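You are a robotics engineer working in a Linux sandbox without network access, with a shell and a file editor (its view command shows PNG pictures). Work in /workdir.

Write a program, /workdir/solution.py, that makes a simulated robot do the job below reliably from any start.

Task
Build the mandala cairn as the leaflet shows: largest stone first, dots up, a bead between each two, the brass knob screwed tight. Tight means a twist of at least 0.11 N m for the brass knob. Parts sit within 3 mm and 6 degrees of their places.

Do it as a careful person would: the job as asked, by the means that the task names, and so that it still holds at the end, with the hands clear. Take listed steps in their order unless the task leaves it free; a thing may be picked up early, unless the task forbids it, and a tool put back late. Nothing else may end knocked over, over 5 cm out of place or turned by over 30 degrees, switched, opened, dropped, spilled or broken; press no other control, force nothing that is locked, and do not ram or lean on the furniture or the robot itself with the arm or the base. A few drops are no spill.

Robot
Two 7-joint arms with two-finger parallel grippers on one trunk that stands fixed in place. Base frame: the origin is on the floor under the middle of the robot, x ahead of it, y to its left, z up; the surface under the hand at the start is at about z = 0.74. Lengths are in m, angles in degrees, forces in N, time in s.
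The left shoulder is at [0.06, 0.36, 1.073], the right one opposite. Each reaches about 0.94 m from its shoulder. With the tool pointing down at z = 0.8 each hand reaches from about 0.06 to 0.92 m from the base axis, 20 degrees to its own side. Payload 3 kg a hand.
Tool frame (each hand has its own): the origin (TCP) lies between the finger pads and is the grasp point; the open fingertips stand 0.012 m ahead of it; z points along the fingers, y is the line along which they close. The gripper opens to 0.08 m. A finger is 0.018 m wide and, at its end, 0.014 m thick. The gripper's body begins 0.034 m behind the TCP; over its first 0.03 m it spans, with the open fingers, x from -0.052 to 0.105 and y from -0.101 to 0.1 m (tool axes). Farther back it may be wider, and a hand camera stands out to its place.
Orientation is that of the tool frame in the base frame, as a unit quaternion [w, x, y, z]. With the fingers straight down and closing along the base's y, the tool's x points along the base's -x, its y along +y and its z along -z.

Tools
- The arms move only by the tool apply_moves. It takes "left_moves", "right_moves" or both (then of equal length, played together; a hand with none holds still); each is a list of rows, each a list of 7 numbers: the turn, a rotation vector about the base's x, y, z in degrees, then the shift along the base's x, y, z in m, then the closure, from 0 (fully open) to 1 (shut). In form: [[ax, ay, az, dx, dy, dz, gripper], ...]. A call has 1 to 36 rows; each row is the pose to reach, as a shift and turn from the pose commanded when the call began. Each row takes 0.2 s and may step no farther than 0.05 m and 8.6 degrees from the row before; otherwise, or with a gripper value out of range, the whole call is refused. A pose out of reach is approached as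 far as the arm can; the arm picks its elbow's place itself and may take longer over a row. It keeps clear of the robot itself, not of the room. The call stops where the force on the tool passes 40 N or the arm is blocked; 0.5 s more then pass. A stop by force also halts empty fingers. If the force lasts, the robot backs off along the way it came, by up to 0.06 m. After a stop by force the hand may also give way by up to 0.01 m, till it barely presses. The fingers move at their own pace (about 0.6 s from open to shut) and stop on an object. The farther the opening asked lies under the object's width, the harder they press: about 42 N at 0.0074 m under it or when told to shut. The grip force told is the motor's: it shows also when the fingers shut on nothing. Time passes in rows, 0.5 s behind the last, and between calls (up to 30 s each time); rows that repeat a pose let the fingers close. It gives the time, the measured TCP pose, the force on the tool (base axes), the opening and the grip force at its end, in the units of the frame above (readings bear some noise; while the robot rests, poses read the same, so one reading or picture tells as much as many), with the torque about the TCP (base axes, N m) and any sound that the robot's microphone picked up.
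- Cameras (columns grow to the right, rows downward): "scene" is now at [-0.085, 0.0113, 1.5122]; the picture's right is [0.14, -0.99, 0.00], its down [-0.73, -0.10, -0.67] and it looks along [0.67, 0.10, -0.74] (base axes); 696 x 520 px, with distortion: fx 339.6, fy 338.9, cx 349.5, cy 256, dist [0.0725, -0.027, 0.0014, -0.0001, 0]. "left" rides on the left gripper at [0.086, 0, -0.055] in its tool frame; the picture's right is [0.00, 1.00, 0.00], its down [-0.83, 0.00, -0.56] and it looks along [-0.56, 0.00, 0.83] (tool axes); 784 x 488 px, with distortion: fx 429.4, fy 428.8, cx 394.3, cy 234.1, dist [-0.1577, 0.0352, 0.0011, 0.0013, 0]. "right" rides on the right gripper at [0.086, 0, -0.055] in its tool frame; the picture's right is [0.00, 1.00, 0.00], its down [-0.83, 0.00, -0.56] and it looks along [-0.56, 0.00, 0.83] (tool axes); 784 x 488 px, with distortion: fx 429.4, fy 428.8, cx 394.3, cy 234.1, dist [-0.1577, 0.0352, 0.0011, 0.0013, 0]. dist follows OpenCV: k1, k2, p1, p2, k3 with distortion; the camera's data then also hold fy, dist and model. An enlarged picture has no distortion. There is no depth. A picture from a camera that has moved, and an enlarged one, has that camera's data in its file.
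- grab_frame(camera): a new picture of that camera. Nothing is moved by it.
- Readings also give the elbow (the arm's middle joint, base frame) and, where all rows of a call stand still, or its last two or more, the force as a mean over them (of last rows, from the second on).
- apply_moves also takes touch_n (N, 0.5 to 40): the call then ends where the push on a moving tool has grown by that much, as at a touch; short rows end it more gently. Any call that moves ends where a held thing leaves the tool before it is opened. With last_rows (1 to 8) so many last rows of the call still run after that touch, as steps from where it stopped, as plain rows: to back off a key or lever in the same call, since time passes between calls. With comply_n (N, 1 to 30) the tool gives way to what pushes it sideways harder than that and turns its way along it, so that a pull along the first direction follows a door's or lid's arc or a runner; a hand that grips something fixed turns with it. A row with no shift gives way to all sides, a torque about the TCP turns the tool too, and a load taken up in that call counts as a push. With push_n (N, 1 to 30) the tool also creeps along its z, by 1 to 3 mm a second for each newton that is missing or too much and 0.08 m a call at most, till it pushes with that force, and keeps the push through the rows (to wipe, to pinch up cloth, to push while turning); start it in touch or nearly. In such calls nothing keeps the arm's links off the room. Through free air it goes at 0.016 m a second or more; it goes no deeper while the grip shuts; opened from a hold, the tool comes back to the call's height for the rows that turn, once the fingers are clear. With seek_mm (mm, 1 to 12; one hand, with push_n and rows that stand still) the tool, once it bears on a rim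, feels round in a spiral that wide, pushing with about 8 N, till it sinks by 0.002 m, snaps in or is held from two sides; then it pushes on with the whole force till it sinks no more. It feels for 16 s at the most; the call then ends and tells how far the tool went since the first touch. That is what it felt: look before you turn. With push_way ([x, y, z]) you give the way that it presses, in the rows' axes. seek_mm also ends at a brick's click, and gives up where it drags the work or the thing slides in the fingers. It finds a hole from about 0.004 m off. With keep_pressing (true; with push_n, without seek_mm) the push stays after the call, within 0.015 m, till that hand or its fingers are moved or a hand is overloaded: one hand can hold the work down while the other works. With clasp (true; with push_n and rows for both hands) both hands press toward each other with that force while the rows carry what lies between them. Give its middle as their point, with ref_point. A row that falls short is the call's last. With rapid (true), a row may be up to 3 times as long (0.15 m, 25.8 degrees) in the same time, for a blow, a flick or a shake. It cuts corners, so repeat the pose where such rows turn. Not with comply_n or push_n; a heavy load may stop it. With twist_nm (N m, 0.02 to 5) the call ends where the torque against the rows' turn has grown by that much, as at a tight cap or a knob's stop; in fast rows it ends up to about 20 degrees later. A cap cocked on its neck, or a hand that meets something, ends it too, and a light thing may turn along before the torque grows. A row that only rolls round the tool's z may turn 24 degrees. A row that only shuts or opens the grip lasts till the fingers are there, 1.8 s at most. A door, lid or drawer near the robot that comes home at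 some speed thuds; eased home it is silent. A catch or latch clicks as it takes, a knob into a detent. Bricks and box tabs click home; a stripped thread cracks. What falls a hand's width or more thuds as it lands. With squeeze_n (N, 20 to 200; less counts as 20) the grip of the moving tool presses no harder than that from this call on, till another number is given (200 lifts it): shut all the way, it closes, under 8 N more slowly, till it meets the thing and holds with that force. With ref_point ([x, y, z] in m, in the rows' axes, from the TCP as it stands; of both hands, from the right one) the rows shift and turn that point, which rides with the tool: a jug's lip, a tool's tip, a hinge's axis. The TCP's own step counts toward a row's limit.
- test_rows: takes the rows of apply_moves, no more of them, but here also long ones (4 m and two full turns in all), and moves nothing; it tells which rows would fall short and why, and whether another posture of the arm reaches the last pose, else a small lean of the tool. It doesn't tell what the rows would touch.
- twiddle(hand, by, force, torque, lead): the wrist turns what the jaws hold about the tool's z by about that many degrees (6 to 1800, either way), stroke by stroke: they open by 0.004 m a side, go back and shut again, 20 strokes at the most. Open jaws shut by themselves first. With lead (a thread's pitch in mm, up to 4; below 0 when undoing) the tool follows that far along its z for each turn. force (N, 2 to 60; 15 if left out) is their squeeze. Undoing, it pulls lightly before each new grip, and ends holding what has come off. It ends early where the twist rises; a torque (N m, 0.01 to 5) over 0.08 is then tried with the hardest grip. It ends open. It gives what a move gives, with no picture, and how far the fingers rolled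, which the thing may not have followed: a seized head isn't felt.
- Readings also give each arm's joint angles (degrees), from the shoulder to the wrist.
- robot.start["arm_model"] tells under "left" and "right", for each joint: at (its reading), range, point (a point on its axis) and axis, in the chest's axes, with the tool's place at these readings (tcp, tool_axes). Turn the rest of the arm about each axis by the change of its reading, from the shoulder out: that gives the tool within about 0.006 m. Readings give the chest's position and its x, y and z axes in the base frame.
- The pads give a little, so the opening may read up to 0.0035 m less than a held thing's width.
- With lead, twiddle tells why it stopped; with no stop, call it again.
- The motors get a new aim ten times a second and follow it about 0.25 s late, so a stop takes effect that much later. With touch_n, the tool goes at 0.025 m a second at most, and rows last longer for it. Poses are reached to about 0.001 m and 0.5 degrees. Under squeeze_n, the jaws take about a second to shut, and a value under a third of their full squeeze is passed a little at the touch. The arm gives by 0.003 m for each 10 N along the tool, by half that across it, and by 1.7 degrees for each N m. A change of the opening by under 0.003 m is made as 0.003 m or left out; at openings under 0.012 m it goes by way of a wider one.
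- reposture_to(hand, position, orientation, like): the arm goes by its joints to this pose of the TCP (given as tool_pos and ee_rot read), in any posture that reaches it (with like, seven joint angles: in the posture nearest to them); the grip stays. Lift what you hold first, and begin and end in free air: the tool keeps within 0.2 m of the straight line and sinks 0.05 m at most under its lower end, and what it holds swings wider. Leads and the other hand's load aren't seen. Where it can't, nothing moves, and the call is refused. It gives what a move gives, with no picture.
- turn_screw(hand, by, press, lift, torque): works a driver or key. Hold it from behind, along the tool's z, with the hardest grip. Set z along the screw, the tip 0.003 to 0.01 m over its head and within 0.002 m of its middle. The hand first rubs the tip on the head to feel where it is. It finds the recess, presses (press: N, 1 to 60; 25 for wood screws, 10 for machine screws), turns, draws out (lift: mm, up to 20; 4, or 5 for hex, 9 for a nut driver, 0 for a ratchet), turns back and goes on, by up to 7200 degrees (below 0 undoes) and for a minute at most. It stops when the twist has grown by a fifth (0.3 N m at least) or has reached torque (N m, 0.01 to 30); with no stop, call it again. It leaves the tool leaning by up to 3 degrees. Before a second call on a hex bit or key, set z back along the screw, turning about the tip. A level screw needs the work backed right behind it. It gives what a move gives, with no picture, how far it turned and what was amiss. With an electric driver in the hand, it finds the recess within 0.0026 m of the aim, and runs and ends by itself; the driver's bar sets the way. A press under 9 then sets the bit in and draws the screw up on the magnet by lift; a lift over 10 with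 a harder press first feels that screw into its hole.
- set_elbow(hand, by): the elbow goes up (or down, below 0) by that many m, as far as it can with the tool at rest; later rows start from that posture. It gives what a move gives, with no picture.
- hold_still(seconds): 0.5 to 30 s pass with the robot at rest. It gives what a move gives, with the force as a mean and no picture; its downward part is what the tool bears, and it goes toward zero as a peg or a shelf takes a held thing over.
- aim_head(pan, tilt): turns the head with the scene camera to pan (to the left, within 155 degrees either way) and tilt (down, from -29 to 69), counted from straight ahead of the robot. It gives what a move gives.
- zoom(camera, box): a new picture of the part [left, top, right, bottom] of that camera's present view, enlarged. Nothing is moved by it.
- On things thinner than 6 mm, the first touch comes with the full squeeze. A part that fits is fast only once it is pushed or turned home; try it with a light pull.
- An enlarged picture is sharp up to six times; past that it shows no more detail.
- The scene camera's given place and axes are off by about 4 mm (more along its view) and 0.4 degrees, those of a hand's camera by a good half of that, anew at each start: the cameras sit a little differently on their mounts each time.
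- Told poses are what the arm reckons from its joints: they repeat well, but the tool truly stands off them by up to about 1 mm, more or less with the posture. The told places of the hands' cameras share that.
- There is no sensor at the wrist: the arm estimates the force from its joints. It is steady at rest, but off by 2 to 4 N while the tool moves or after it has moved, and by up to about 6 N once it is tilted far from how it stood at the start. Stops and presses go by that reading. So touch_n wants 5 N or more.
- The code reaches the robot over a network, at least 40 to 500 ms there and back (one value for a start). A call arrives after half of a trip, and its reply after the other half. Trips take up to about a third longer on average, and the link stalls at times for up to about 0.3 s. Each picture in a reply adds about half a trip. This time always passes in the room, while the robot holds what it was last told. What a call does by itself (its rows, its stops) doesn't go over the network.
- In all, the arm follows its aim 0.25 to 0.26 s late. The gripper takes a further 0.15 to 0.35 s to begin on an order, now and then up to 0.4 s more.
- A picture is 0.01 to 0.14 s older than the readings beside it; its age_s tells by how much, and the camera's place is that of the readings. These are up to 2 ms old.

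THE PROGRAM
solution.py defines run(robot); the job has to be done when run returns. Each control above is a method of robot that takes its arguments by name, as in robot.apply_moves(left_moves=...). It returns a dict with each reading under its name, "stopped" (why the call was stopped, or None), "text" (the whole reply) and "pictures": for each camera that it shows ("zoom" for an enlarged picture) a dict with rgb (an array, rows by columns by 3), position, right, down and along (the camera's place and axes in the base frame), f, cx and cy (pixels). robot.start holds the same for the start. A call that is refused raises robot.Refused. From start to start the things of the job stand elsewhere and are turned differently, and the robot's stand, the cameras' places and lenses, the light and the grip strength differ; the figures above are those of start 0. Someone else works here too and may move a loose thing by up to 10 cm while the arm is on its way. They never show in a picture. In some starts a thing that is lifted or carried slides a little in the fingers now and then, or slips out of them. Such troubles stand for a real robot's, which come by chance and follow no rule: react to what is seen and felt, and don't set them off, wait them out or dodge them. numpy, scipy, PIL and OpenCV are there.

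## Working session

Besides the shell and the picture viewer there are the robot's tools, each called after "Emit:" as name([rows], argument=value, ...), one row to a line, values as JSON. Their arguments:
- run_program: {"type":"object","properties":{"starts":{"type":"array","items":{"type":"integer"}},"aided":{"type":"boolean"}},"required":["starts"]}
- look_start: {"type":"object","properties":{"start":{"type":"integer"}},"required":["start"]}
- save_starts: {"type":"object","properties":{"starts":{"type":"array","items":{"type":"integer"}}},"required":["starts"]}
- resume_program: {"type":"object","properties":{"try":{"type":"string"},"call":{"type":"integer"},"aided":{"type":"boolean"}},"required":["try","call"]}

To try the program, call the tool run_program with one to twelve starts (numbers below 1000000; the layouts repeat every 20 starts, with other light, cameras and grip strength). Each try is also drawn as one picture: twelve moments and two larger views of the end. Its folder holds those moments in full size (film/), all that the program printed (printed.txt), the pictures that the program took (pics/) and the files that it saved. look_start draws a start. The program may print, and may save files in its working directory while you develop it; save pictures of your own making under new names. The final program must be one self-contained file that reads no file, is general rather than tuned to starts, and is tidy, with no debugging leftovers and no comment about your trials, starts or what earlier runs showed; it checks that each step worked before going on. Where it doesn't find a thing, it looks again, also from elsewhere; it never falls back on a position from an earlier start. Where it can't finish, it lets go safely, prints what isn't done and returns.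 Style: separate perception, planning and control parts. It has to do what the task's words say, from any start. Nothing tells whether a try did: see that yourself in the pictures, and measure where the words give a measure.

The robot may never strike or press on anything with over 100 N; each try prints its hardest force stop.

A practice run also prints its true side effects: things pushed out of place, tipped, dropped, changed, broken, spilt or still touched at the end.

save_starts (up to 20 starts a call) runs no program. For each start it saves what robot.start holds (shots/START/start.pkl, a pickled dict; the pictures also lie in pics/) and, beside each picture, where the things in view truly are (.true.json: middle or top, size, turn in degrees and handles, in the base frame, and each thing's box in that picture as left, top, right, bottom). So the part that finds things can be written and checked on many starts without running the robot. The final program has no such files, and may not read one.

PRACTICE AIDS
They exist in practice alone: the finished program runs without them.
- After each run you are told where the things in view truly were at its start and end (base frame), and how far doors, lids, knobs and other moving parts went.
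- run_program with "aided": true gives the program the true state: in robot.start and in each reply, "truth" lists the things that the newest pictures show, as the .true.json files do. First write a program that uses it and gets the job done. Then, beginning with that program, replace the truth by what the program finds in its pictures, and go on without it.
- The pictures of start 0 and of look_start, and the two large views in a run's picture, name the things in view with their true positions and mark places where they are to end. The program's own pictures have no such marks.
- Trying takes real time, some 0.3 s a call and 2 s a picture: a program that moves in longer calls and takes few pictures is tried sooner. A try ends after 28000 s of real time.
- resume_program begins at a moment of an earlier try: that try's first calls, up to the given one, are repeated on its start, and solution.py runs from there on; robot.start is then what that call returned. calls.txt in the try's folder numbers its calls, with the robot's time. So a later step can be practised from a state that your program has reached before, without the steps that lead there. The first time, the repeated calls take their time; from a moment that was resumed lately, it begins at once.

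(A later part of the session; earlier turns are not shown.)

Emit:
run_program(starts=[0,6,8,16], aided=true)

```text
start 0: the program ran to its end; ended at 811 s after 509 calls; force stops 0; side effects: none; picture: runs/020_start0/film.png
truly, at the start (base frame, m): drilled blue stone middle [0.544, 0.307, 0.759], turned 136.0 degrees; wooden bead middle [0.653, 0.299, 0.756], turned -90.0 degrees; drilled teal stone middle [0.643, -0.171, 0.758], turned 10.0 degrees; wooden bead middle [0.633, -0.079, 0.756], turned -136.0 degrees; drilled purple stone middle [0.643, 0.389, 0.758], turned 5.0 degrees; wooden bead middle [0.543, 0.389, 0.756], turned -90.0 degrees; drilled red stone middle [0.553, -0.081, 0.757], turned -10.0 degrees; brass knob middle [0.543, -0.171, 0.762], turned -90.0 degrees; cairn foot middle [0.613, 0.109, 0.827], turned -90.0 degrees; cairn work board middle [0.593, 0.109, 0.744], turned -90.0 degrees
truly, at the end (base frame, m): drilled blue stone middle [0.617, 0.119, 0.787], turned -89.0 degrees; wooden bead middle [0.617, 0.119, 0.869], turned -110.0 degrees; drilled teal stone middle [0.617, 0.119, 0.82], turned 86.0 degrees; drilled purple stone middle [0.617, 0.119, 0.853], turned -112.0 degrees; drilled red stone middle [0.617, 0.119, 0.884], turned 92.0 degrees; brass knob middle [0.177, 0.153, 0.058], turned -91.0 degrees; cairn work board middle [0.593, 0.109, 0.744], turned -90.0 degrees; cairn foot middle [0.617, 0.119, 0.827], turned -90.0 degrees
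  10.8 s  SPOIL flip
  14.5 s  the blue stone has to be laid right first
  51.8 s  the blue stone does not lie as it was seen
  83.7 s  MISTURN -6
  98.9 s  the blue stone sits askew
 114.8 s  the blue stone is on the rod
 150.9 s  the bead is on the rod
 189.6 s  the teal stone sits askew
 207.0 s  the teal stone sits askew
 227.6 s  the teal stone is on the rod
 263.8 s  the bead is on the rod
 286.6 s  MISTURN -9
 302.8 s  the purple stone sits askew
 319.5 s  the purple stone is on the rod
 342.0 s  SPOIL bead on stone
 348.2 s  dropped on purpose
 352.6 s  the bead is not on the rod
 361.8 s  the bead has to be laid right first
 428.7 s  the bead is on the rod
 452.9 s  MISTURN -9
 467.7 s  the red stone sits askew
 483.9 s  the red stone is on the rod
 483.9 s  SPOIL flip
 487.4 s  the brass knob has to be laid right first
 530.6 s  the brass knob does not lie as it was seen
 542.0 s  the brass knob has to be laid right first
 566.4 s  the brass knob slipped out of the fingers
 577.9 s  the brass knob is not on the rod
 600.4 s  no brass knob is to be seen where a hand can take it
 623.5 s  no brass knob is to be seen where a hand can take it
 646.2 s  no brass knob is to be seen where a hand can take it
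 669.0 s  no brass knob is to be seen where a hand can take it
 691.8 s  no brass knob is to be seen where a hand can take it
 715.0 s  no brass knob is to be seen where a hand can take it
 737.6 s  no brass knob is to be seen where a hand can take it
 760.0 s  no brass knob is to be seen where a hand can take it
 783.0 s  no brass knob is to be seen where a hand can take it
 805.7 s  no brass knob is to be seen where a hand can take it
 807.7 s  giving up: the brass knob could not be put on the rod. Not done: brass knob, screwing the knob down tight

start 6: the program ran to its end; ended at 432 s after 265 calls; force stops 0; side effects: none; picture: runs/020_start6/film.png
truly, at the start (base frame, m): drilled blue stone middle [0.639, 0.142, 0.759], turned 18.0 degrees; wooden bead middle [0.753, 0.149, 0.756], turned -90.0 degrees; drilled teal stone middle [0.743, -0.321, 0.758], turned 10.0 degrees; wooden bead middle [0.753, -0.231, 0.756], turned -90.0 degrees; drilled purple stone middle [0.743, 0.239, 0.758], turned 5.0 degrees; wooden bead middle [0.643, 0.239, 0.756], turned -90.0 degrees; drilled red stone middle [0.666, -0.219, 0.757], turned 121.0 degrees; brass knob middle [0.643, -0.321, 0.762], turned -90.0 degrees; cairn foot middle [0.713, -0.041, 0.827], turned -90.0 degrees; cairn work board middle [0.693, -0.041, 0.744], turned -90.0 degrees; cairn leaflet middle [0.991, -0.13, 0.873], turned -87.0 degrees
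truly, at the end (base frame, m): drilled blue stone middle [0.713, -0.041, 0.787], turned 89.0 degrees; wooden bead middle [0.713, -0.041, 0.837], turned 164.0 degrees; drilled teal stone middle [0.713, -0.041, 0.82], turned -90.0 degrees; wooden bead middle [0.593, -0.085, 0.756], turned 179.0 degrees; drilled purple stone middle [0.712, -0.041, 0.853], turned -89.0 degrees; drilled red stone middle [0.666, -0.219, 0.757], turned 121.0 degrees; brass knob middle [0.643, -0.321, 0.762], turned -90.0 degrees; cairn foot middle [0.713, -0.041, 0.827], turned -90.0 degrees; cairn work board middle [0.693, -0.041, 0.744], turned -90.0 degrees
o be laid right first
 158.3 s  the teal stone shows no dots
 169.2 s  the teal stone has to be laid right first
 243.1 s  the teal stone is on the rod
 263.9 s  SPOIL bead on stone
 269.8 s  dropped on purpose
 274.0 s  the bead is not on the rod
 282.1 s  the bead has to be laid right first
 351.2 s  the bead is on the rod
 388.5 s  the purple stone is on the rod
 397.7 s  the right hand did not get to [0.743 0.018 0.956]: None
 403.0 s  the hands did not get to their posts: stopped in row 13 (right hand): the arm was blocked (forearm on something outside); the commanded pose is now the measured one
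 405.3 s  the hands did not get to their posts: stopped in row 2 (right hand): the arm was blocked (forearm on something outside); the commanded pose is now the measured one
 407.6 s  the hands did not get to their posts: stopped in row 2 (right hand): the arm was blocked; the commanded pose is now the measured one
 409.9 s  the hands did not get to their posts: stopped in row 2 (right hand): the arm was blocked (forearm on something outside); the commanded pose is now the measured one
 412.1 s  the hands did not get to their posts: stopped in row 2 (right hand): the arm was blocked; the commanded pose is now the measured one
 415.0 s  the hands did not get to their posts: stopped in row 2 (right hand): the arm was blocked; the commanded pose is now the measured one
 416.8 s  the hands did not get to their posts: stopped in row 2 (right hand): the arm was blocked (forearm on something outside); the commanded pose is now the measured one
 419.1 s  the hands did not get to their posts: stopped in row 2 (right hand): the arm was blocked; the commanded pose is now the measured one
 421.4 s  the hands did not get to their posts: stopped in row 2 (right hand): the arm was blocked; the commanded pose is now the measured one
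 424.4 s  the hands did not get to their posts: stopped in row 2 (right hand): the arm was blocked; the commanded pose is now the measured one
 427.7 s  the hands did not get to their posts: stopped in row 3 (right hand): the arm was blocked (forearm on something outside); the commanded pose is now the measured one
 429.1 s  giving up: the bead could not be put on the rod. Not done: bead, red stone, brass knob, screwing the knob down tight
 431.5 s  the hands could not be taken clear: the hands did not get to their posts: stopped in row 2 (right hand): the arm was blocked (forearm on something outside); the commanded pose is now the measured one

start 8: the program ran to its end; ended at 548 s after 331 calls; force stops 0; side effects: none; picture: runs/020_start8/film.png
truly, at the start (base frame, m): drilled blue stone middle [0.553, 0.099, 0.759], turned -15.0 degrees; wooden bead middle [0.653, 0.099, 0.756], turned -90.0 degrees; drilled teal stone middle [0.625, -0.367, 0.758], turned 89.0 degrees; wooden bead middle [0.653, -0.281, 0.756], turned -90.0 degrees; drilled purple stone middle [0.643, 0.189, 0.758], turned 5.0 degrees; wooden bead middle [0.536, 0.183, 0.756], turned -2.0 degrees; drilled red stone middle [0.553, -0.281, 0.757], turned -10.0 degrees; brass knob middle [0.543, -0.371, 0.762], turned -90.0 degrees; cairn foot middle [0.613, -0.091, 0.827], turned -90.0 degrees; cairn work board middle [0.593, -0.091, 0.744], turned -90.0 degrees; cairn leaflet middle [0.881, -0.038, 0.873], turned -95.0 degrees
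truly, at the end (base frame, m): drilled blue stone middle [0.614, -0.087, 0.787], turned -89.0 degrees; wooden bead middle [0.614, -0.087, 0.869], turned -109.0 degrees; drilled teal stone middle [0.614, -0.087, 0.82], turned -88.0 degrees; wooden bead middle [0.613, -0.087, 0.837], turned -55.0 degrees; drilled purple stone middle [0.614, -0.087, 0.853], turned -86.0 degrees; drilled red stone middle [0.614, -0.087, 0.884], turned 97.0 degrees; brass knob middle [0.614, -0.087, 0.913], turned -7.0 degrees; cairn foot middle [0.614, -0.087, 0.827], turned -90.0 degrees; cairn work board middle [0.593, -0.091, 0.744], turned -90.0 degrees
  32.0 s  MISTURN 9
  46.8 s  the blue stone sits askew
  62.9 s  the blue stone is on the rod
  97.1 s  the bead is on the rod
  97.1 s  SPOIL flip
 100.4 s  the teal stone has to be laid right first
 151.9 s  the teal stone shows no dots
 162.8 s  the teal stone has to be laid right first
 222.0 s  MISTURN -6
 235.6 s  the teal stone sits askew
 250.7 s  the teal stone is on the rod
 284.3 s  the bead is on the rod
 305.9 s  MISTURN -6
 321.0 s  the purple stone sits askew
 335.5 s  the purple stone is on the rod
 367.8 s  the bead is on the rod
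 389.5 s  MISTURN -6
 403.6 s  the red stone sits askew
 419.7 s  the red stone is on the rod
 419.7 s  SPOIL flip
 423.1 s  the brass knob has to be laid right first
 454.8 s  no brass knob is to be seen where a hand can take it
 461.1 s  the brass knob has to be laid right first
 542.7 s  the brass knob is on the rod
 542.7 s  giving up: enough. Not done: screwing the knob down tight

start 16: the program ran to its end; ended at 692 s after 429 calls; force stops 0; side effects: none; picture: runs/020_start16/film.png
truly, at the start (base frame, m): drilled blue stone middle [0.403, 0.199, 0.759], turned -15.0 degrees; wooden bead middle [0.493, 0.214, 0.756], turned 153.0 degrees; drilled teal stone middle [0.493, -0.271, 0.758], turned 10.0 degrees; wooden bead middle [0.503, -0.181, 0.756], turned -90.0 degrees; drilled purple stone middle [0.508, 0.302, 0.758], turned -162.0 degrees; wooden bead middle [0.393, 0.289, 0.756], turned -90.0 degrees; drilled red stone middle [0.403, -0.181, 0.757], turned -10.0 degrees; brass knob middle [0.398, -0.291, 0.762], turned 12.0 degrees; cairn leaflet middle [0.728, -0.04, 0.873], turned -93.0 degrees; cairn foot middle [0.463, 0.009, 0.827], turned -90.0 degrees; cairn work board middle [0.443, 0.009, 0.744], turned -90.0 degrees
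truly, at the end (base frame, m): drilled blue stone middle [0.463, 0.008, 0.787], turned -90.0 degrees; wooden bead middle [0.463, 0.009, 0.869], turned 131.0 degrees; drilled teal stone middle [0.464, 0.008, 0.82], turned -86.0 degrees; wooden bead middle [0.464, 0.008, 0.837], turned -64.0 degrees; drilled purple stone middle [0.464, 0.008, 0.853], turned 88.0 degrees; drilled red stone middle [0.464, 0.008, 0.884], turned 121.0 degrees; brass knob middle [0.464, 0.008, 0.913], turned -67.0 degrees; cairn foot middle [0.464, 0.008, 0.827], turned -90.0 degrees; cairn work board middle [0.443, 0.009, 0.744], turned -90.0 degrees
  30.7 s  MISTURN -9
  44.4 s  the blue stone sits askew
  59.7 s  the blue stone is on the rod
  93.0 s  the bead is on the rod
  93.0 s  SPOIL flip
  96.2 s  the teal stone has to be laid right first
 147.1 s  the teal stone shows no dots
 158.2 s  the teal stone has to be laid right first
 189.2 s  the teal stone has to be laid right first
 217.3 s  the teal stone has to be laid right first
 288.6 s  the teal stone is on the rod
 319.8 s  the bead is on the rod
 340.2 s  MISTURN -6
 354.6 s  the purple stone sits askew
 370.1 s  the purple stone sits askew
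 385.6 s  the purple stone sits askew
 401.0 s  the purple stone is on the rod
 420.3 s  SPOIL bead on stone
 426.9 s  dropped on purpose
 430.9 s  the bead is not on the rod
 439.0 s  the bead has to be laid right first
 497.7 s  the bead is on the rod
 518.0 s  MISTURN -6
 531.5 s  the red stone sits askew
 547.9 s  the red stone is on the rod
 547.9 s  SPOIL flip
 551.1 s  the brass knob has to be laid right first
 599.3 s  the brass knob does not lie as it was seen
 609.2 s  the brass knob has to be laid right first
 687.4 s  the brass knob is on the rod
 687.4 s  giving up: enough. Not done: screwing the knob down tight
```

```bash
cd /workdir && ls && cat build.sh && wc -l src/*.py && cat src/p0_head.py src/p1_fit.py
```

```text
build.sh
dev
keep
pics
runs
shots
solution.py
src
start0
#!/bin/bash
cd /workdir
if [ "$1" = final ]; then cat src/p*.py | grep -v '# DEBUG$' > solution.py; else cat src/p*.py > solution.py; fi
python3 -c "import ast;ast.parse(open('solution.py').read())" && wc -l solution.py
  206 src/p0_head.py
  185 src/p1_fit.py
   50 src/p2_hand.py
  221 src/p3_find.py
  224 src/p4_plan.py
  156 src/p5_arm.py
  433 src/p6_build.py
 1475 total
"""Build the mandala cairn: four stones and three beads on the rod, then the brass knob.

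Perception fits the known shapes of the parts to the edges in the hand cameras' pictures.
Planning chooses grips and viewpoints. Control moves the arms and checks each step.
Lengths are in metres and angles in degrees unless a name says otherwise.
"""
import copy
from dataclasses import dataclass, field, replace

import cv2
import numpy as np
from scipy.spatial.transform import Rotation

MM = 0.001
UP = np.array([0.0, 0.0, 1.0])
LEFT, RIGHT = 1, -1


# ======================================================================================
# The model: geometry, the shapes of the kit, and what stands where
# ======================================================================================

def turn(axis, degrees):
    return Rotation.from_rotvec(np.asarray(axis, float) * degrees, degrees=True).as_matrix()


def wrap(degrees, period=360.0):
    return (degrees + period / 2) % period - period / 2


def heading(vector):
    return float(np.degrees(np.arctan2(vector[1], vector[0])))


def level(degrees):
    """The horizontal unit vector with this heading."""
    return turn(UP, degrees)[:, 0]


UPSIDE_DOWN = turn((1, 0, 0), 180)


@dataclass
class Pose:
    p: np.ndarray
    R: np.ndarray = field(default_factory=lambda: np.eye(3))

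    def apply(self, points):
        return np.asarray(points) @ self.R.T + self.p

    def __matmul__(self, other):
        return Pose(self.apply(other.p), self.R @ other.R)

    def inverse(self):
        return Pose(-self.R.T @ self.p, self.R.T)

    def shifted(self, shift):
        return Pose(self.p + shift, self.R)

    @property
    def yaw(self):
        return heading(self.R[:, 0])

    @property
    def tilt(self):
        return float(np.degrees(np.arccos(np.clip(self.R[2, 2], -1, 1))))


def ring(a, b, z, count=48):
    t = np.linspace(0, 2 * np.pi, count, endpoint=False)
    return np.column_stack([a * np.cos(t), b * np.sin(t), np.full(count, z)])


@dataclass(eq=False)
class Shape:
    """A convex body round its own z axis, with its middle at the origin."""
    name: str
    colour: str
    length: float
    width: float
    height: float
    hull: np.ndarray
    rims: tuple = ()            # (radius, z) of the circles that show on its top

    @property
    def is_round(self):
        return self.length == self.width


def pebble(name, colour, length, width, height, edge, rims=()):
    """An elliptic slab with rounded edges; sizes in millimetres."""
    rings = []
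    for t in np.radians([0, 22, 45, 68, 90]):
        inset, z = edge * (1 - np.cos(t)), height / 2 - edge * (1 - np.sin(t))
        rings += [ring(length / 2 - inset, width / 2 - inset, side * z, 72) for side in (-1, 1)]
    return Shape(name, colour, length * MM, width * MM, height * MM, np.vstack(rings) * MM,
                 tuple((r * MM, z * MM) for r, z in rims))


def lathed(name, colour, profile, rims=()):
    """A turned part from its (radius, z) profile; sizes in millimetres."""
    hull = np.vstack([ring(r, r, z) for r, z in profile]) * MM
    size = 2 * max(r for r, _ in profile) * MM
    return Shape(name, colour, size, size, float(np.ptp(hull[:, 2])), hull,
                 tuple((r * MM, z * MM) for r, z in rims))


def stone(colour, length, width, height):
    return pebble(f"{colour} stone", colour, length, width, height, 3.6, [(4.5, height / 2 - 1.3)])


BLUE, TEAL = stone("blue", 88, 56, 20), stone("teal", 76, 49, 19)
PURPLE, RED = stone("purple", 64, 42, 18), stone("red", 52, 35, 17)
BEAD = lathed("bead", "wood", [(9, -7), (11, -5), (11, 5), (9, 7)], [(9, 7), (5.5, 7), (4.5, 6)])
KNOB = lathed("brass knob", "brass", [(11.5, -13), (12.4, -12)]
              + [(12.4 * np.cos(t), 1 + 12 * np.sin(t)) for t in np.radians(range(0, 91, 10))])
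FOOT = pebble("foot", "grey", 160, 110, 28, 5.0)
ROD_END = lathed("rod", "steel", [(4, -8), (4, 6.1), (3, 8)], [(3, 8)])
ROD_LENGTH = 0.129              # from the foot's top to the rod's tip
THREAD_PITCH = 1.25             # mm
KNOB_LEAD_IN = 0.0055           # how far the rod enters the knob before the thread bites
CAIRN = (BLUE, BEAD, TEAL, BEAD, PURPLE, BEAD, RED, KNOB)       # from the bottom up
BOARD_GUESS = 0.749             # the work board's top, until the foot and the rod are measured


@dataclass(eq=False)
class Part:
    shape: Shape
    pose: Pose
    support: float = 1.0        # the share of its edges that the pictures bore out

    @property
    def top(self):
        return self.pose.p + UP * self.shape.height / 2

    def body(self, scale=1.0):
        return self.pose.apply(self.shape.hull * scale)

    def outline(self):
        """Its widest ring, at the height of its top."""
        return self.pose.apply(ring(self.shape.length / 2, self.shape.width / 2, self.shape.height / 2))

    def lies_under(self, point):
        x, y, _ = self.pose.inverse().apply(point)
        return np.hypot(x / self.shape.length, y / self.shape.width) < 0.55


@dataclass
class Site:
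    """What is known of the work place. Each arm keeps its own side up to date."""
    foot: Pose
    threaded: int = 0
    loose: dict = field(default_factory=lambda: {LEFT: [], RIGHT: []})
    leaflet: dict = field(default_factory=lambda: {LEFT: np.zeros((0, 3)), RIGHT: np.zeros((0, 3))})

    @property
    def base(self):
        """The point on the board under the rod."""
        return self.foot.p - UP * FOOT.height / 2

    @property
    def tip(self):
        return self.base + UP * (FOOT.height + ROD_LENGTH)

    def seat(self, index):
        """The place of the part with this number in the finished cairn."""
        shape = CAIRN[index]
        height = FOOT.height + sum(below.height for below in CAIRN[:index]) + shape.height / 2
        return Part(shape, Pose(self.base + UP * height, self.foot.R))

    def next_place(self):
        """Where the next part stands once it is on the rod; the knob has yet to be screwed down."""
        if CAIRN[self.threaded] is KNOB:
            return Part(KNOB, Pose(self.tip + UP * (KNOB.height / 2 - KNOB_LEAD_IN)))
        return self.seat(self.threaded)

    def stack(self):
        return [self.seat(index) for index in range(self.threaded)]

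    def rod(self, from_z=0.0):
        """Points round the rod, from its tip down to the foot or to this height."""
        length = min(self.tip[2] - from_z, ROD_LENGTH)
        return self.tip + np.vstack([ring(5 * MM, 5 * MM, z, 12) for z in np.linspace(-length, 0, 33)])

    def above(self, z):
        """The bodies of the rod and of the parts on it, as far as they stand higher than z."""
        return [self.rod(z)] + [part.body(1.12) for part in self.stack() if part.pose.p[2] > z]

    def wanted(self):
        """The shapes of which a part still lies loose."""
        return list({shape.name: shape for shape in CAIRN[self.threaded:]}.values())

    def obstacles(self, taken):
        """Points that a hand has to keep clear of while it handles this part."""
        others = [part for parts in self.loose.values() for part in parts
                  if part.shape is not taken.shape
                  or (part.shape is BEAD and np.linalg.norm(part.pose.p - taken.pose.p) > 0.02)]
        others += [Part(FOOT, self.foot), *self.stack()]
        return np.vstack([part.outline() for part in others] + [self.rod(), *self.leaflet.values()])

    def on_board(self, part):
        """The part as it lies flat on the board with its top up, or None if it lies otherwise."""
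        middle = np.append(part.pose.p[:2], self.base[2] + part.shape.height / 2)
        if part.pose.tilt > 8 or abs(part.pose.p[2] - middle[2]) > 0.0045:
            return None
        return Part(part.shape, Pose(middle, turn(UP, part.pose.yaw)))


# ======================================================================================
# Perception: pictures, and fitting a shape to their edges
# ======================================================================================

class View:
    """One picture with its camera. The camera's frame is right, down, along."""

    def __init__(self, picture, correction=None):
        axes = np.column_stack([picture[k] for k in ("right", "down", "along")])
        self.told = Pose(np.array(picture["position"], float), Rotation.from_matrix(axes).as_matrix())
        self.camera = self.told @ correction if correction else self.told
        self.rgb = picture["rgb"]
        self.size = np.array(self.rgb.shape[1::-1])
        self.f = np.array([picture["f"], picture.get("fy", picture["f"])])
        self.centre = np.array([picture["cx"], picture["cy"]])
        self.dist = np.array(picture.get("dist", np.zeros(5)), float)
        self.hidden = np.zeros(self.rgb.shape[:2], np.uint8)
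        self._tones, self._slopes = {}, {}

    def project(self, points):
        local = (np.asarray(points) - self.camera.p) @ self.camera.R
        x, y = np.moveaxis(local[..., :2] / np.maximum(local[..., 2:], 0.01), -1, 0)
        k1, k2, p1, p2, k3 = self.dist
        r2 = np.minimum(x * x + y * y, 2.5)
        radial = 1 + r2 * (k1 + r2 * (k2 + r2 * k3))
        bent = np.stack([x * radial + 2 * p1 * x * y + p2 * (r2 + 2 * x * x),
                         y * radial + 2 * p2 * x * y + p1 * (r2 + 2 * y * y)], -1)
        return bent * self.f + self.centre

    def on_plane(self, pixels, z):
        """Where the rays through these pixels meet the level plane at height z."""
        flat = (np.reshape(pixels, (-1, 1, 2)) - self.centre) / self.f
        flat = cv2.undistortPoints(flat.astype(float), np.eye(3), self.dist).reshape(-1, 2)
        rays = np.column_stack([flat, np.ones(len(flat))]) @ self.camera.R.T
        return self.camera.p + rays * ((z - self.camera.p[2]) / np.minimum(rays[:, 2:], -0.05))

    def scale(self, point):
        """Pixels for a metre at this point."""
        return self.f[0] / max(float((point - self.camera.p) @ self.camera.R[:, 2]), 0.01)

    def without(self, bodies):
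        """This view, less what is hidden by the convex bodies with these corners."""
        view = copy.copy(self)
        view.hidden = self.hidden.copy()
        for body in bodies:
            outline = cv2.convexHull(np.clip(self.project(body), -4000, 4000).astype(np.int32))
            cv2.fillConvexPoly(view.hidden, outline, 1)
        return view

    def shows(self, pixels, margin=3):
        inside = np.all((pixels >= margin) & (pixels < self.size - 1 - margin), axis=-1)
        at = np.clip(pixels, 0, self.size - 1).astype(int)
        return inside & (self.hidden[at[..., 1], at[..., 0]] == 0)

    def tones(self, blur):
        """Log brightness and the log ratios red/green and blue/green, which shade leaves alone."""
        if blur not in self._tones:
            logs = np.log(cv2.GaussianBlur(self.rgb.astype(np.float32), (0, 0), blur) + 8)
            r, g, b = cv2.split(logs)
            self._tones[blur] = cv2.merge([(r + g + b) / 3, r - g, b - g])
        return self._tones[blur]

    def steepness(self, pixels, normals, blur):
        """How large a step in tone the picture makes across these places."""
        if blur not in self._slopes:
            smooth = cv2.GaussianBlur(self.rgb.astype(np.float32), (0, 0), blur)
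            gain = blur * 2.5 / 8 / (cv2.GaussianBlur(smooth, (0, 0), 2 * blur + 1) + 12)
            self._slopes[blur] = [cv2.Sobel(smooth, -1, *order) * gain for order in ((1, 0), (0, 1))]
        grid = np.ascontiguousarray(pixels, np.float32)
        along_x, along_y = (cv2.remap(s, grid, None, cv2.INTER_LINEAR) for s in self._slopes[blur])
        step = along_x * normals[:, None, None, 0] + along_y * normals[:, None, None, 1]
        grey = step.mean(-1, keepdims=True)
        return np.sqrt(grey[..., 0] ** 2 + 3 * np.sum((step - grey) ** 2, -1))


def unit_normals(tangents):
    normals = np.column_stack([tangents[:, 1], -tangents[:, 0]])
    return normals / np.maximum(np.linalg.norm(normals, axis=1, keepdims=True), 1e-9)


def edges_of(shape, pose, view, count=90):
    """Points of the shape that make edges in the view, and the edges' normals there."""
    pixels = view.project(pose.apply(shape.hull))
    order = cv2.convexHull(pixels.astype(np.float32), returnPoints=False).ravel()
    order = np.append(order, order[0])
    run = np.append(0, np.cumsum(np.linalg.norm(np.diff(pixels[order], axis=0), axis=1)))
    marks = np.linspace(0, run[-1], count, endpoint=False)
    curves = [np.column_stack([np.interp(marks, run, column) for column in shape.hull[order].T])]
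    eye = pose.inverse().apply(view.camera.p)
    if eye[2] > 0.25 * np.linalg.norm(eye):
        curves += [ring(r, r, z, count // 3) for r, z in shape.rims]
    normals = []
    for curve in curves:
        pixels = view.project(pose.apply(curve))
        normals.append(unit_normals(np.roll(pixels, -1, 0) - np.roll(pixels, 1, 0)))
    points, normals = np.vstack(curves), np.vstack(normals)
    seen = view.shows(view.project(pose.apply(points)))
    return points[seen], normals[seen]


def blur_for(pixels):
    """The smoothing that suits a search in steps of so many pixels."""
    return float(min((1.0, 1.5, 2.5, 4.0, 6.0), key=lambda blur: abs(blur - pixels)))


def edge_score(shape, pose, views, shifts, step, edges=edges_of):
    """For each shift of the pose: how well the shape's edges lie on edges of the pictures (0 to 1)."""
    total, count = np.zeros(len(shifts)), 0
    for view in views:
        points, normals = edges(shape, pose, view)
        if len(points):
            pixels = view.project(pose.apply(points)[:, None] + shifts)
            steep = view.steepness(pixels, normals, blur_for(0.6 * step * view.scale(pose.p)))
            total += np.sum(steep / (steep + 0.12), axis=0)
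            count += len(points)
    return total / max(count, 1)


def search(shape, pose, views, reach, step, axes=np.eye(3), edges=edges_of):
    """The best pose on a grid of shifts, out to reach along each of the axes, and its score."""
    ticks = [np.arange(-round(r / step), round(r / step) + 1) * step for r in reach]
    shifts = np.stack(np.meshgrid(*ticks), -1).reshape(-1, 3) @ axes.T
    scores = edge_score(shape, pose, views, shifts, step, edges)
    return pose.shifted(shifts[np.argmax(scores)]), float(scores.max())


def nearest_edges(view, pixels, normals, reach):
    """Signed distance in pixels from each point to a clear edge near it, and that edge's clearness."""
    offsets = np.linspace(-reach, reach, 25)
    steep = view.steepness(pixels[:, None] + normals[:, None] * offsets[:, None], normals,
                           blur_for(reach / 6))
    middle, before, after = steep[:, 1:-1], steep[:, :-2], steep[:, 2:]
    clear = middle / (middle + 0.06) * (middle >= before) * (middle > after)
    best = np.argmax(clear * np.exp(-(offsets[1:-1] / reach) ** 2), axis=1)
    at = np.arange(len(best)), best
    bend = np.minimum(before[at] + after[at] - 2 * middle[at], -1e-6)
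    between = np.clip(0.5 * (before[at] - after[at]) / bend, -0.5, 0.5)
    return offsets[1:-1][best] + between * (offsets[1] - offsets[0]), clear[at]


def nudged(pose, change):
    return Pose(pose.p + change[:3], Rotation.from_rotvec(change[3:]).as_matrix() @ pose.R)


def fit(shape, pose, views, doubt, reach=2 * MM, edges=edges_of):
    """Pull the pose onto the pictures' edges.

    doubt gives how far the first pose may be off: three shifts and three turns about the base's
    axes. Returns the pose and the share of the shape's edges that the pictures bear out.
    """
    doubt = np.maximum(np.append(doubt[:3], np.radians(doubt[3:])), 1e-7)
    moved, support = np.zeros(6), 0.0
    for share in (1.0, 1.0, 0.7, 0.5, 0.35, 0.25, 0.2, 0.2):
        slopes, gaps, clearness, widths = [], [], [], []
        for view in views:
            points, normals = edges(shape, pose, view)
            if len(points) < 8:
                continue
            pixels = view.project(pose.apply(points))
            width = max(reach * share * view.scale(pose.p), 3.0)
            gap, clear = nearest_edges(view, pixels, normals, width)
            tried = [view.project(nudged(pose, 1e-5 * e).apply(points)) - pixels for e in np.eye(6)]
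            slopes.append(np.einsum("knd,nd->nk", np.array(tried) / 1e-5, normals))
            gaps.append(gap)
            clearness.append(clear)
            widths.append(np.full(len(gap), width))
        if not slopes:
            return pose, 0.0
        slope, gap, clear, width = (np.concatenate(v) for v in (slopes, gaps, clearness, widths))
        change = np.zeros(6)
        for _ in range(4):
            miss = (gap - slope @ change) / (0.25 * width)
            weight = clear ** 2 / (1 + miss ** 2) / (0.5 * width) ** 2
            normal = slope.T @ (slope * weight[:, None]) + np.diag(doubt ** -2)
            change = np.linalg.solve(normal, slope.T @ (weight * gap) - moved / doubt ** 2)
        pose, moved = nudged(pose, change), moved + change
        support = float(np.mean((np.abs(miss) < 1.5) & (clear > 0.3)))
    return pose, support


def supports(shape, pose, views, reach=2 * MM):
    """How well each view bears the pose out, allowing for a little error in its camera's place."""
    return [fit(shape, pose, [view], [0.0005] * 3 + [0] * 3, reach)[1] for view in views]
```

```bash
cd /workdir && cat src/p2_hand.py src/p3_find.py
```

```text
# ======================================================================================
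# Perception: the hand as its own camera sees it
# ======================================================================================

CAMERA_IN_TOOL = Pose(np.array([0.0858, 0.0, -0.0547]),
                      Rotation.from_euler("yxz", [34.25, 0, -90], degrees=True).as_matrix().T)

# Straight edges of a finger: two ends each, as x, depth behind the pad's face and z (mm).
FINGER_EDGES = np.array([[(9, 2, 8.7), (9, 12, 8.7)], [(-9, 1, -5.9), (-9, 7, -5.9)],
                         [(-8.5, 0, -5.9), (-4, 0, -5.9)], [(9, 14, -5), (9, 14, 6)],
                         [(9, 9, -5), (9, 9, 7)]]) * MM


def tool_of(view):
    """The tool's pose when its camera took the view; steadier than the arm's own reading."""
    return view.told @ CAMERA_IN_TOOL.inverse()


def both_fingers(points, gap):
    outward = np.asarray(points) + [0, gap / 2, 0]
    return [outward, outward * [1, -1, 1]]


def finger_edges(gap, pose, view):
    """Like edges_of, for the two fingers at this opening."""
    ends = np.vstack(both_fingers(FINGER_EDGES, gap))
    points = ends[:, :1] + np.linspace(0, 1, 8)[:, None] * (ends[:, 1:] - ends[:, :1])
    pixels = view.project(pose.apply(ends))
    return points.reshape(-1, 3), np.repeat(unit_normals(pixels[:, 1] - pixels[:, 0]), 8, axis=0)


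def without_fingers(view, gap):
    pad = [(x, y, z) for x in (-10, 10) for y in (-0.7, 15) for z in (-7, 11)]
    shank = [(x, y, z) for x in (-11, 11) for y, z in ((7, -5), (16, -5), (10, -36), (30, -36))]
    return view.without(tool_of(view).apply(finger) for body in (pad, shank)
                        for finger in both_fingers(np.array(body) * MM, gap))


def camera_correction(pictures, gap):
    """How the camera truly sits on its mount, from where its pictures show the open fingers."""
    views = [View(picture) for picture in pictures]
    for view in views:
        view.camera = CAMERA_IN_TOOL
    edges = lambda _, pose, view: finger_edges(gap, pose, view)
    pose, _ = search(None, Pose(np.zeros(3)), views, np.array([6, 6, 9]) * MM, 0.8 * MM,
                     CAMERA_IN_TOOL.R, edges)
    pose, support = fit(None, pose, views, [0.003] * 3 + [0] * 3, 1.2 * MM, edges)
    return Pose(-pose.p @ CAMERA_IN_TOOL.R), support


# ======================================================================================
# Perception: finding things on the work board
# ======================================================================================

# Log ratios red/green and blue/green of each colour, less those of the wood it lies on.
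HUES = {"red": (1.28, 0.3), "purple": (0.49, 1.23), "blue": (-0.38, 0.49), "teal": (-1.57, 0.26),
        "brass": (0.28, -1.7), "grey": (-0.1, 0.22)}


def oval(half_length, half_width, yaw, radius):
    """A square mask of the given radius, in cells, with an ellipse in its middle."""
    cells = np.stack(np.mgrid[-radius:radius + 1, -radius:radius + 1], -1) @ turn(UP, yaw)[:2, :2]
    return (np.hypot(cells[..., 0] / half_length, cells[..., 1] / half_width) <= 1).astype(np.float32)


class TopView:
    """A view spread out on a level plane, with its tones counted from those of the wood."""

    def __init__(self, view, middle, half, step):
        self.step = step
        ticks = [np.arange(-h, h, step) for h in half]
        self.points = middle + np.stack(np.meshgrid(*ticks, [0.0], indexing="ij"), -1)[:, :, 0]
        pixels = view.project(self.points)
        self.seen = view.shows(pixels)
        blur = blur_for(0.5 * step * view.scale(middle))
        self.tones = cv2.remap(view.tones(blur), pixels.astype(np.float32), None, cv2.INTER_LINEAR)
        if self.seen.any():
            self.tones -= np.median(self.tones[self.seen], axis=0)

    def cells(self, length):
        return max(int(round(length / self.step)), 1)

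    def likeness(self, colour):
        """For each cell, from 0 to 1: how much it looks like that colour."""
        red, blue = HUES[colour]
        full = np.hypot(red, blue)
        along, across = (self.tones[..., 1:] @ way / full for way in ((red, blue), (-blue, red)))
        like = np.clip(along / (0.25 * full) - 0.8, 0, 1) * (np.abs(across) < 0.05 + 0.5 * along)
        return (like * (along < 3 * full) * self.seen).astype(np.float32)

    def peaks(self, score, count, apart, least):
        """The cells where the score is highest, so far apart."""
        score, found = score.copy(), []
        while len(found) < count and score.max() > least:
            found.append(np.unravel_index(np.argmax(score), score.shape))
            cv2.circle(score, (int(found[-1][1]), int(found[-1][0])), self.cells(apart), 0, -1)
        return found

    def blobs(self, shape, count):
        """Likely poses of the shape: patches of its size whose border has its colour."""
        like = self.likeness(shape.colour)
        a, b, rim = shape.length / 2 / self.step, shape.width / 2 / self.step, 0.008 / self.step
        radius = int(a + 3 * rim)
        yaws, scores = range(0, 1 if shape.is_round else 180, 15), []
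        for yaw in yaws:
            inside = oval(a, b, yaw, radius) - oval(0.65 * a, 0.65 * b, yaw, radius)
            around = oval(a + 2.5 * rim, b + 2.5 * rim, yaw, radius) - oval(a + rim, b + rim, yaw, radius)
            scores.append(cv2.filter2D(like, -1, inside / inside.sum() - around / around.sum(),
                                       borderType=cv2.BORDER_CONSTANT))
        scores = np.array(scores)
        return [Pose(self.points[at], turn(UP, yaws[np.argmax(scores[:, at[0], at[1]])]))
                for at in self.peaks(scores.max(0), count, shape.length, 0.4)]

    def holes(self, shape, count, bare):
        """Likely places of a bead: a dark spot in a ring of wood that is unpainted over this width."""
        light = cv2.GaussianBlur(self.tones[..., 0], (0, 0), 1.2 * MM / self.step)
        painted = np.max([self.likeness(colour) for colour in HUES], axis=0) > 0.8
        painted = cv2.blur(painted.astype(np.float32), (self.cells(bare),) * 2) > 0.3
        wall = np.where(painted | ~self.seen, -9, light)
        round_it = [np.roll(wall, tuple(at), (0, 1))
                    for at in np.round(ring(7 * MM, 7 * MM, 0, 12)[:, :2] / self.step).astype(int)]
        depth = np.sort(round_it, axis=0)[1] - light
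        return [Pose(self.points[at]) for at in self.peaks(depth * self.seen, count, shape.width, 0.5)]

    def paper(self):
        """Cells that show white paper, and how far inside its outline each lies."""
        paper = (self.likeness("grey") > 0.5).astype(np.uint8)
        for work, length in ((cv2.MORPH_OPEN, 0.008), (cv2.MORPH_CLOSE, 0.03)):
            paper = cv2.morphologyEx(paper, work, np.ones((self.cells(length),) * 2, np.uint8))
        inside = cv2.distanceTransform(paper | ~self.seen, cv2.DIST_L2, 3) * self.step
        return self.points[paper > 0], inside[paper > 0]


def settle(shape, pose, views, reach, turns=(0,)):
    """Fit a shape that rests on a level surface, from a pose that may be off by reach."""
    step = max(reach / 6, 1 * MM)
    turns = (0,) if shape.is_round and pose.tilt < 45 else turns
    tried = [search(shape, Pose(pose.p, turn(UP, by) @ pose.R), views, [reach, reach, 0], step)
             for by in turns]
    pose = max(tried, key=lambda found: found[1])[0]
    return fit(shape, pose, views, [0.004, 0.004, 0.0007, 0, 0, 8], max(1.5 * step, 2.5 * MM))


def find_foot(view, board_z):
    """The foot's pose, if the view shows it anywhere within the arms' reach."""
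    top = TopView(view, np.array([0.6, 0.0, board_z + FOOT.height / 2]), (0.35, 0.5), 4 * MM)
    found = [settle(FOOT, pose, [view], 0.012, (-8, 0, 8)) for pose in top.blobs(FOOT, 2)]
    return next((pose for pose, support in found if support > 0.8), None)


def sightings(view, shape, middle, half, bare=0.03):
    """Whatever looks like this shape on the level ground round middle, best first."""
    if shape is BEAD:
        top = TopView(view, middle + UP * shape.height * 0.8, half, 1.5 * MM)
        return [Part(shape, *settle(shape, pose.shifted(-UP * shape.height * 0.3), [view], 0.002))
                for pose in top.holes(shape, 4, bare)]
    top = TopView(view, middle + UP * shape.height / 2, half, 2 * MM)
    return sorted((Part(shape, *settle(shape, pose, [view], 0.008, (-8, 0, 8))) for pose in top.blobs(shape, 2)),
                  key=lambda part: -part.support)


def lies_flat(part):
    """Whether a sighting bears out that the part lies flat; of a bead, the hole shows it."""
    return part.shape is BEAD or part.support > 0.65


def shows_dots(view, shape, pose):
    """Whether the face that a stone turns upward is the painted one."""
    rings = [ring(share * shape.length / 2, share * shape.width / 2, shape.height / 2, 40)
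             for share in np.linspace(0.35, 0.7, 8)]
    pixels = view.project(pose.apply(rings))
    tones = cv2.remap(view.tones(1.0), pixels.astype(np.float32), None, cv2.INTER_LINEAR)
    steps = np.linalg.norm(tones - np.roll(tones, 1, axis=1), axis=-1)[view.shows(pixels)]
    return np.count_nonzero(steps > 0.08) >= 0.2 * len(steps)


def rests(shape, yaw):
    """The ways in which a part can come to lie; for a stone, leave aside which face is up."""
    if shape is BEAD:
        return [np.eye(3)]
    if shape is KNOB:
        return [np.eye(3), UPSIDE_DOWN] + [turn(level(way), 90) for way in range(0, 360, 45)]
    flat = [turn(UP, yaw + by) for by in (0, -15, 15)]
    return flat + [turn(level(way), 25) @ flat[0] for way in range(0, 360, 60)]


def find_fallen(views, shape, rough):
    """A part near this rough pose, on whatever it lies and whichever way up, from two close views."""
    tried = []
    for axes in rests(shape, rough.yaw):
        for rise in np.linspace(-0.012, 0.012, 5):
            pose = Pose(rough.p + UP * rise, axes)
            pose, _ = search(shape, pose, views, [0.016, 0.016, 0.003], shape.width / 16)
            pose, _ = fit(shape, pose, views, [0.004] * 3 + [10] * 3, 3.5 * MM)
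            tried.append((pose, np.mean(supports(shape, pose, views, 3.5 * MM))))
    pose, support = max(tried, key=lambda found: found[1] - 0.03 * (found[0].tilt > 8))
    if support < 0.65:
        return None
    if shape.is_round or all(shows_dots(view, shape, pose) for view in views):
        return pose
    return Pose(pose.p, pose.R @ UPSIDE_DOWN)


def find_suspects(view, site, side, shape):
    """Wherever a fallen part may lie: round the cairn, or on its level tops."""
    found = sightings(view.without(site.above(0)), shape, site.base + [0, 0.25 * side, 0], (0.26, 0.3))
    for ground in [Part(FOOT, site.foot), *site.stack()[::2]]:
        over = view.without(site.above(ground.top[2]))
        found += [part for part in sightings(over, shape, ground.top, (0.13, 0.13), 0.004)
                  if ground.lies_under(part.pose.p)]
    return found


def find_leaflet(view, middle, half):
    """Points on the leaflet's face, which leans back from its lower edge."""
    points, inside = TopView(view, middle, half, 4 * MM).paper()
    return points + np.outer(np.minimum(2.5 * inside, 0.3), UP)


def note_side(view, site, side):
    """Enter in the site what the view shows on this side of the rod."""
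    middle, clear = site.base + [-0.02, 0.22 * side, 0], view.without(site.above(0))
    site.loose[side] = [part for shape in site.wanted()
                        for part in sightings(clear, shape, middle, (0.17, 0.24))[:CAIRN.count(shape)]]
    site.leaflet[side] = find_leaflet(clear, site.base + [0.2, 0.18 * side, 0], (0.1, 0.24))


def refit_foot(views, site, reach):
    """The foot as the views show it, if it stands within reach of where it did."""
    foot, support = settle(FOOT, site.foot, [view.without(site.above(0)) for view in views], reach)
    return foot if support > 0.5 else None


def find_tip(views, tip):
    """The top of the rod, if close pictures show it near the place where it is expected.

    The search goes patch by patch, since a stone's dots outscore the rod in a wide one.
    """
    for shift in [np.zeros(3), *ring(0.007, 0.007, 0, 6), *ring(0.013, 0.013, 0, 11)]:
        pose = Pose(tip + shift - UP * ROD_END.height / 2)
        pose, _ = search(ROD_END, pose, views, [0.004, 0.004, 0.004], 1.3 * MM)
        pose, _ = fit(ROD_END, pose, views, [0.003] * 3 + [0] * 3)
        if min(supports(ROD_END, pose, views)) > 0.65:
            return pose.p + UP * ROD_END.height / 2
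    return None


def find_held(view, tool, shape, expected):
    """A part between the fingers, which may have slid and turned from where it is expected."""
    doubt = [0.003] * 3 + [4, 4, 0 if shape.is_round else 4]
    tried = []
    for twist in (0,) if shape.is_round else (0, -8, 8):
        for pitch in (0, -14, 14):
            pose = Pose(expected.p, turn(UP, twist) @ turn(tool.R[:, 1], pitch) @ expected.R)
            pose, score = search(shape, pose, [view], [0.009, 0.001, 0.009], 1 * MM, tool.R)
            tried.append((score - 0.002 * abs(pitch), pose))
    sight = expected.p - view.camera.p
    stayed = max((fit(shape, expected.shifted(share * sight), [view], doubt, 3.5 * MM)
                  for share in (0, -0.02, 0.02)), key=lambda found: found[1])
    slid = fit(shape, max(tried, key=lambda found: found[0])[1], [view], doubt, 3.5 * MM)
    return slid if slid[1] > stayed[1] + 0.03 else stayed


def find_seated(view, shape, seat):
    """A part on the rod at about this seat; it is free to stand higher and to be turned."""
    tried = [search(shape, Pose(seat.p, turn(UP, twist) @ seat.R), [view], [0.001, 0.001, 0.003], 1 * MM)
             for twist in ((0,) if shape.is_round else (0, -6, 6, -12, 12))]
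    pose = max(tried, key=lambda found: found[1])[0]
    return fit(shape, pose, [view], [0.001, 0.001, 0.002, 0, 0, 0 if shape.is_round else 6])
```

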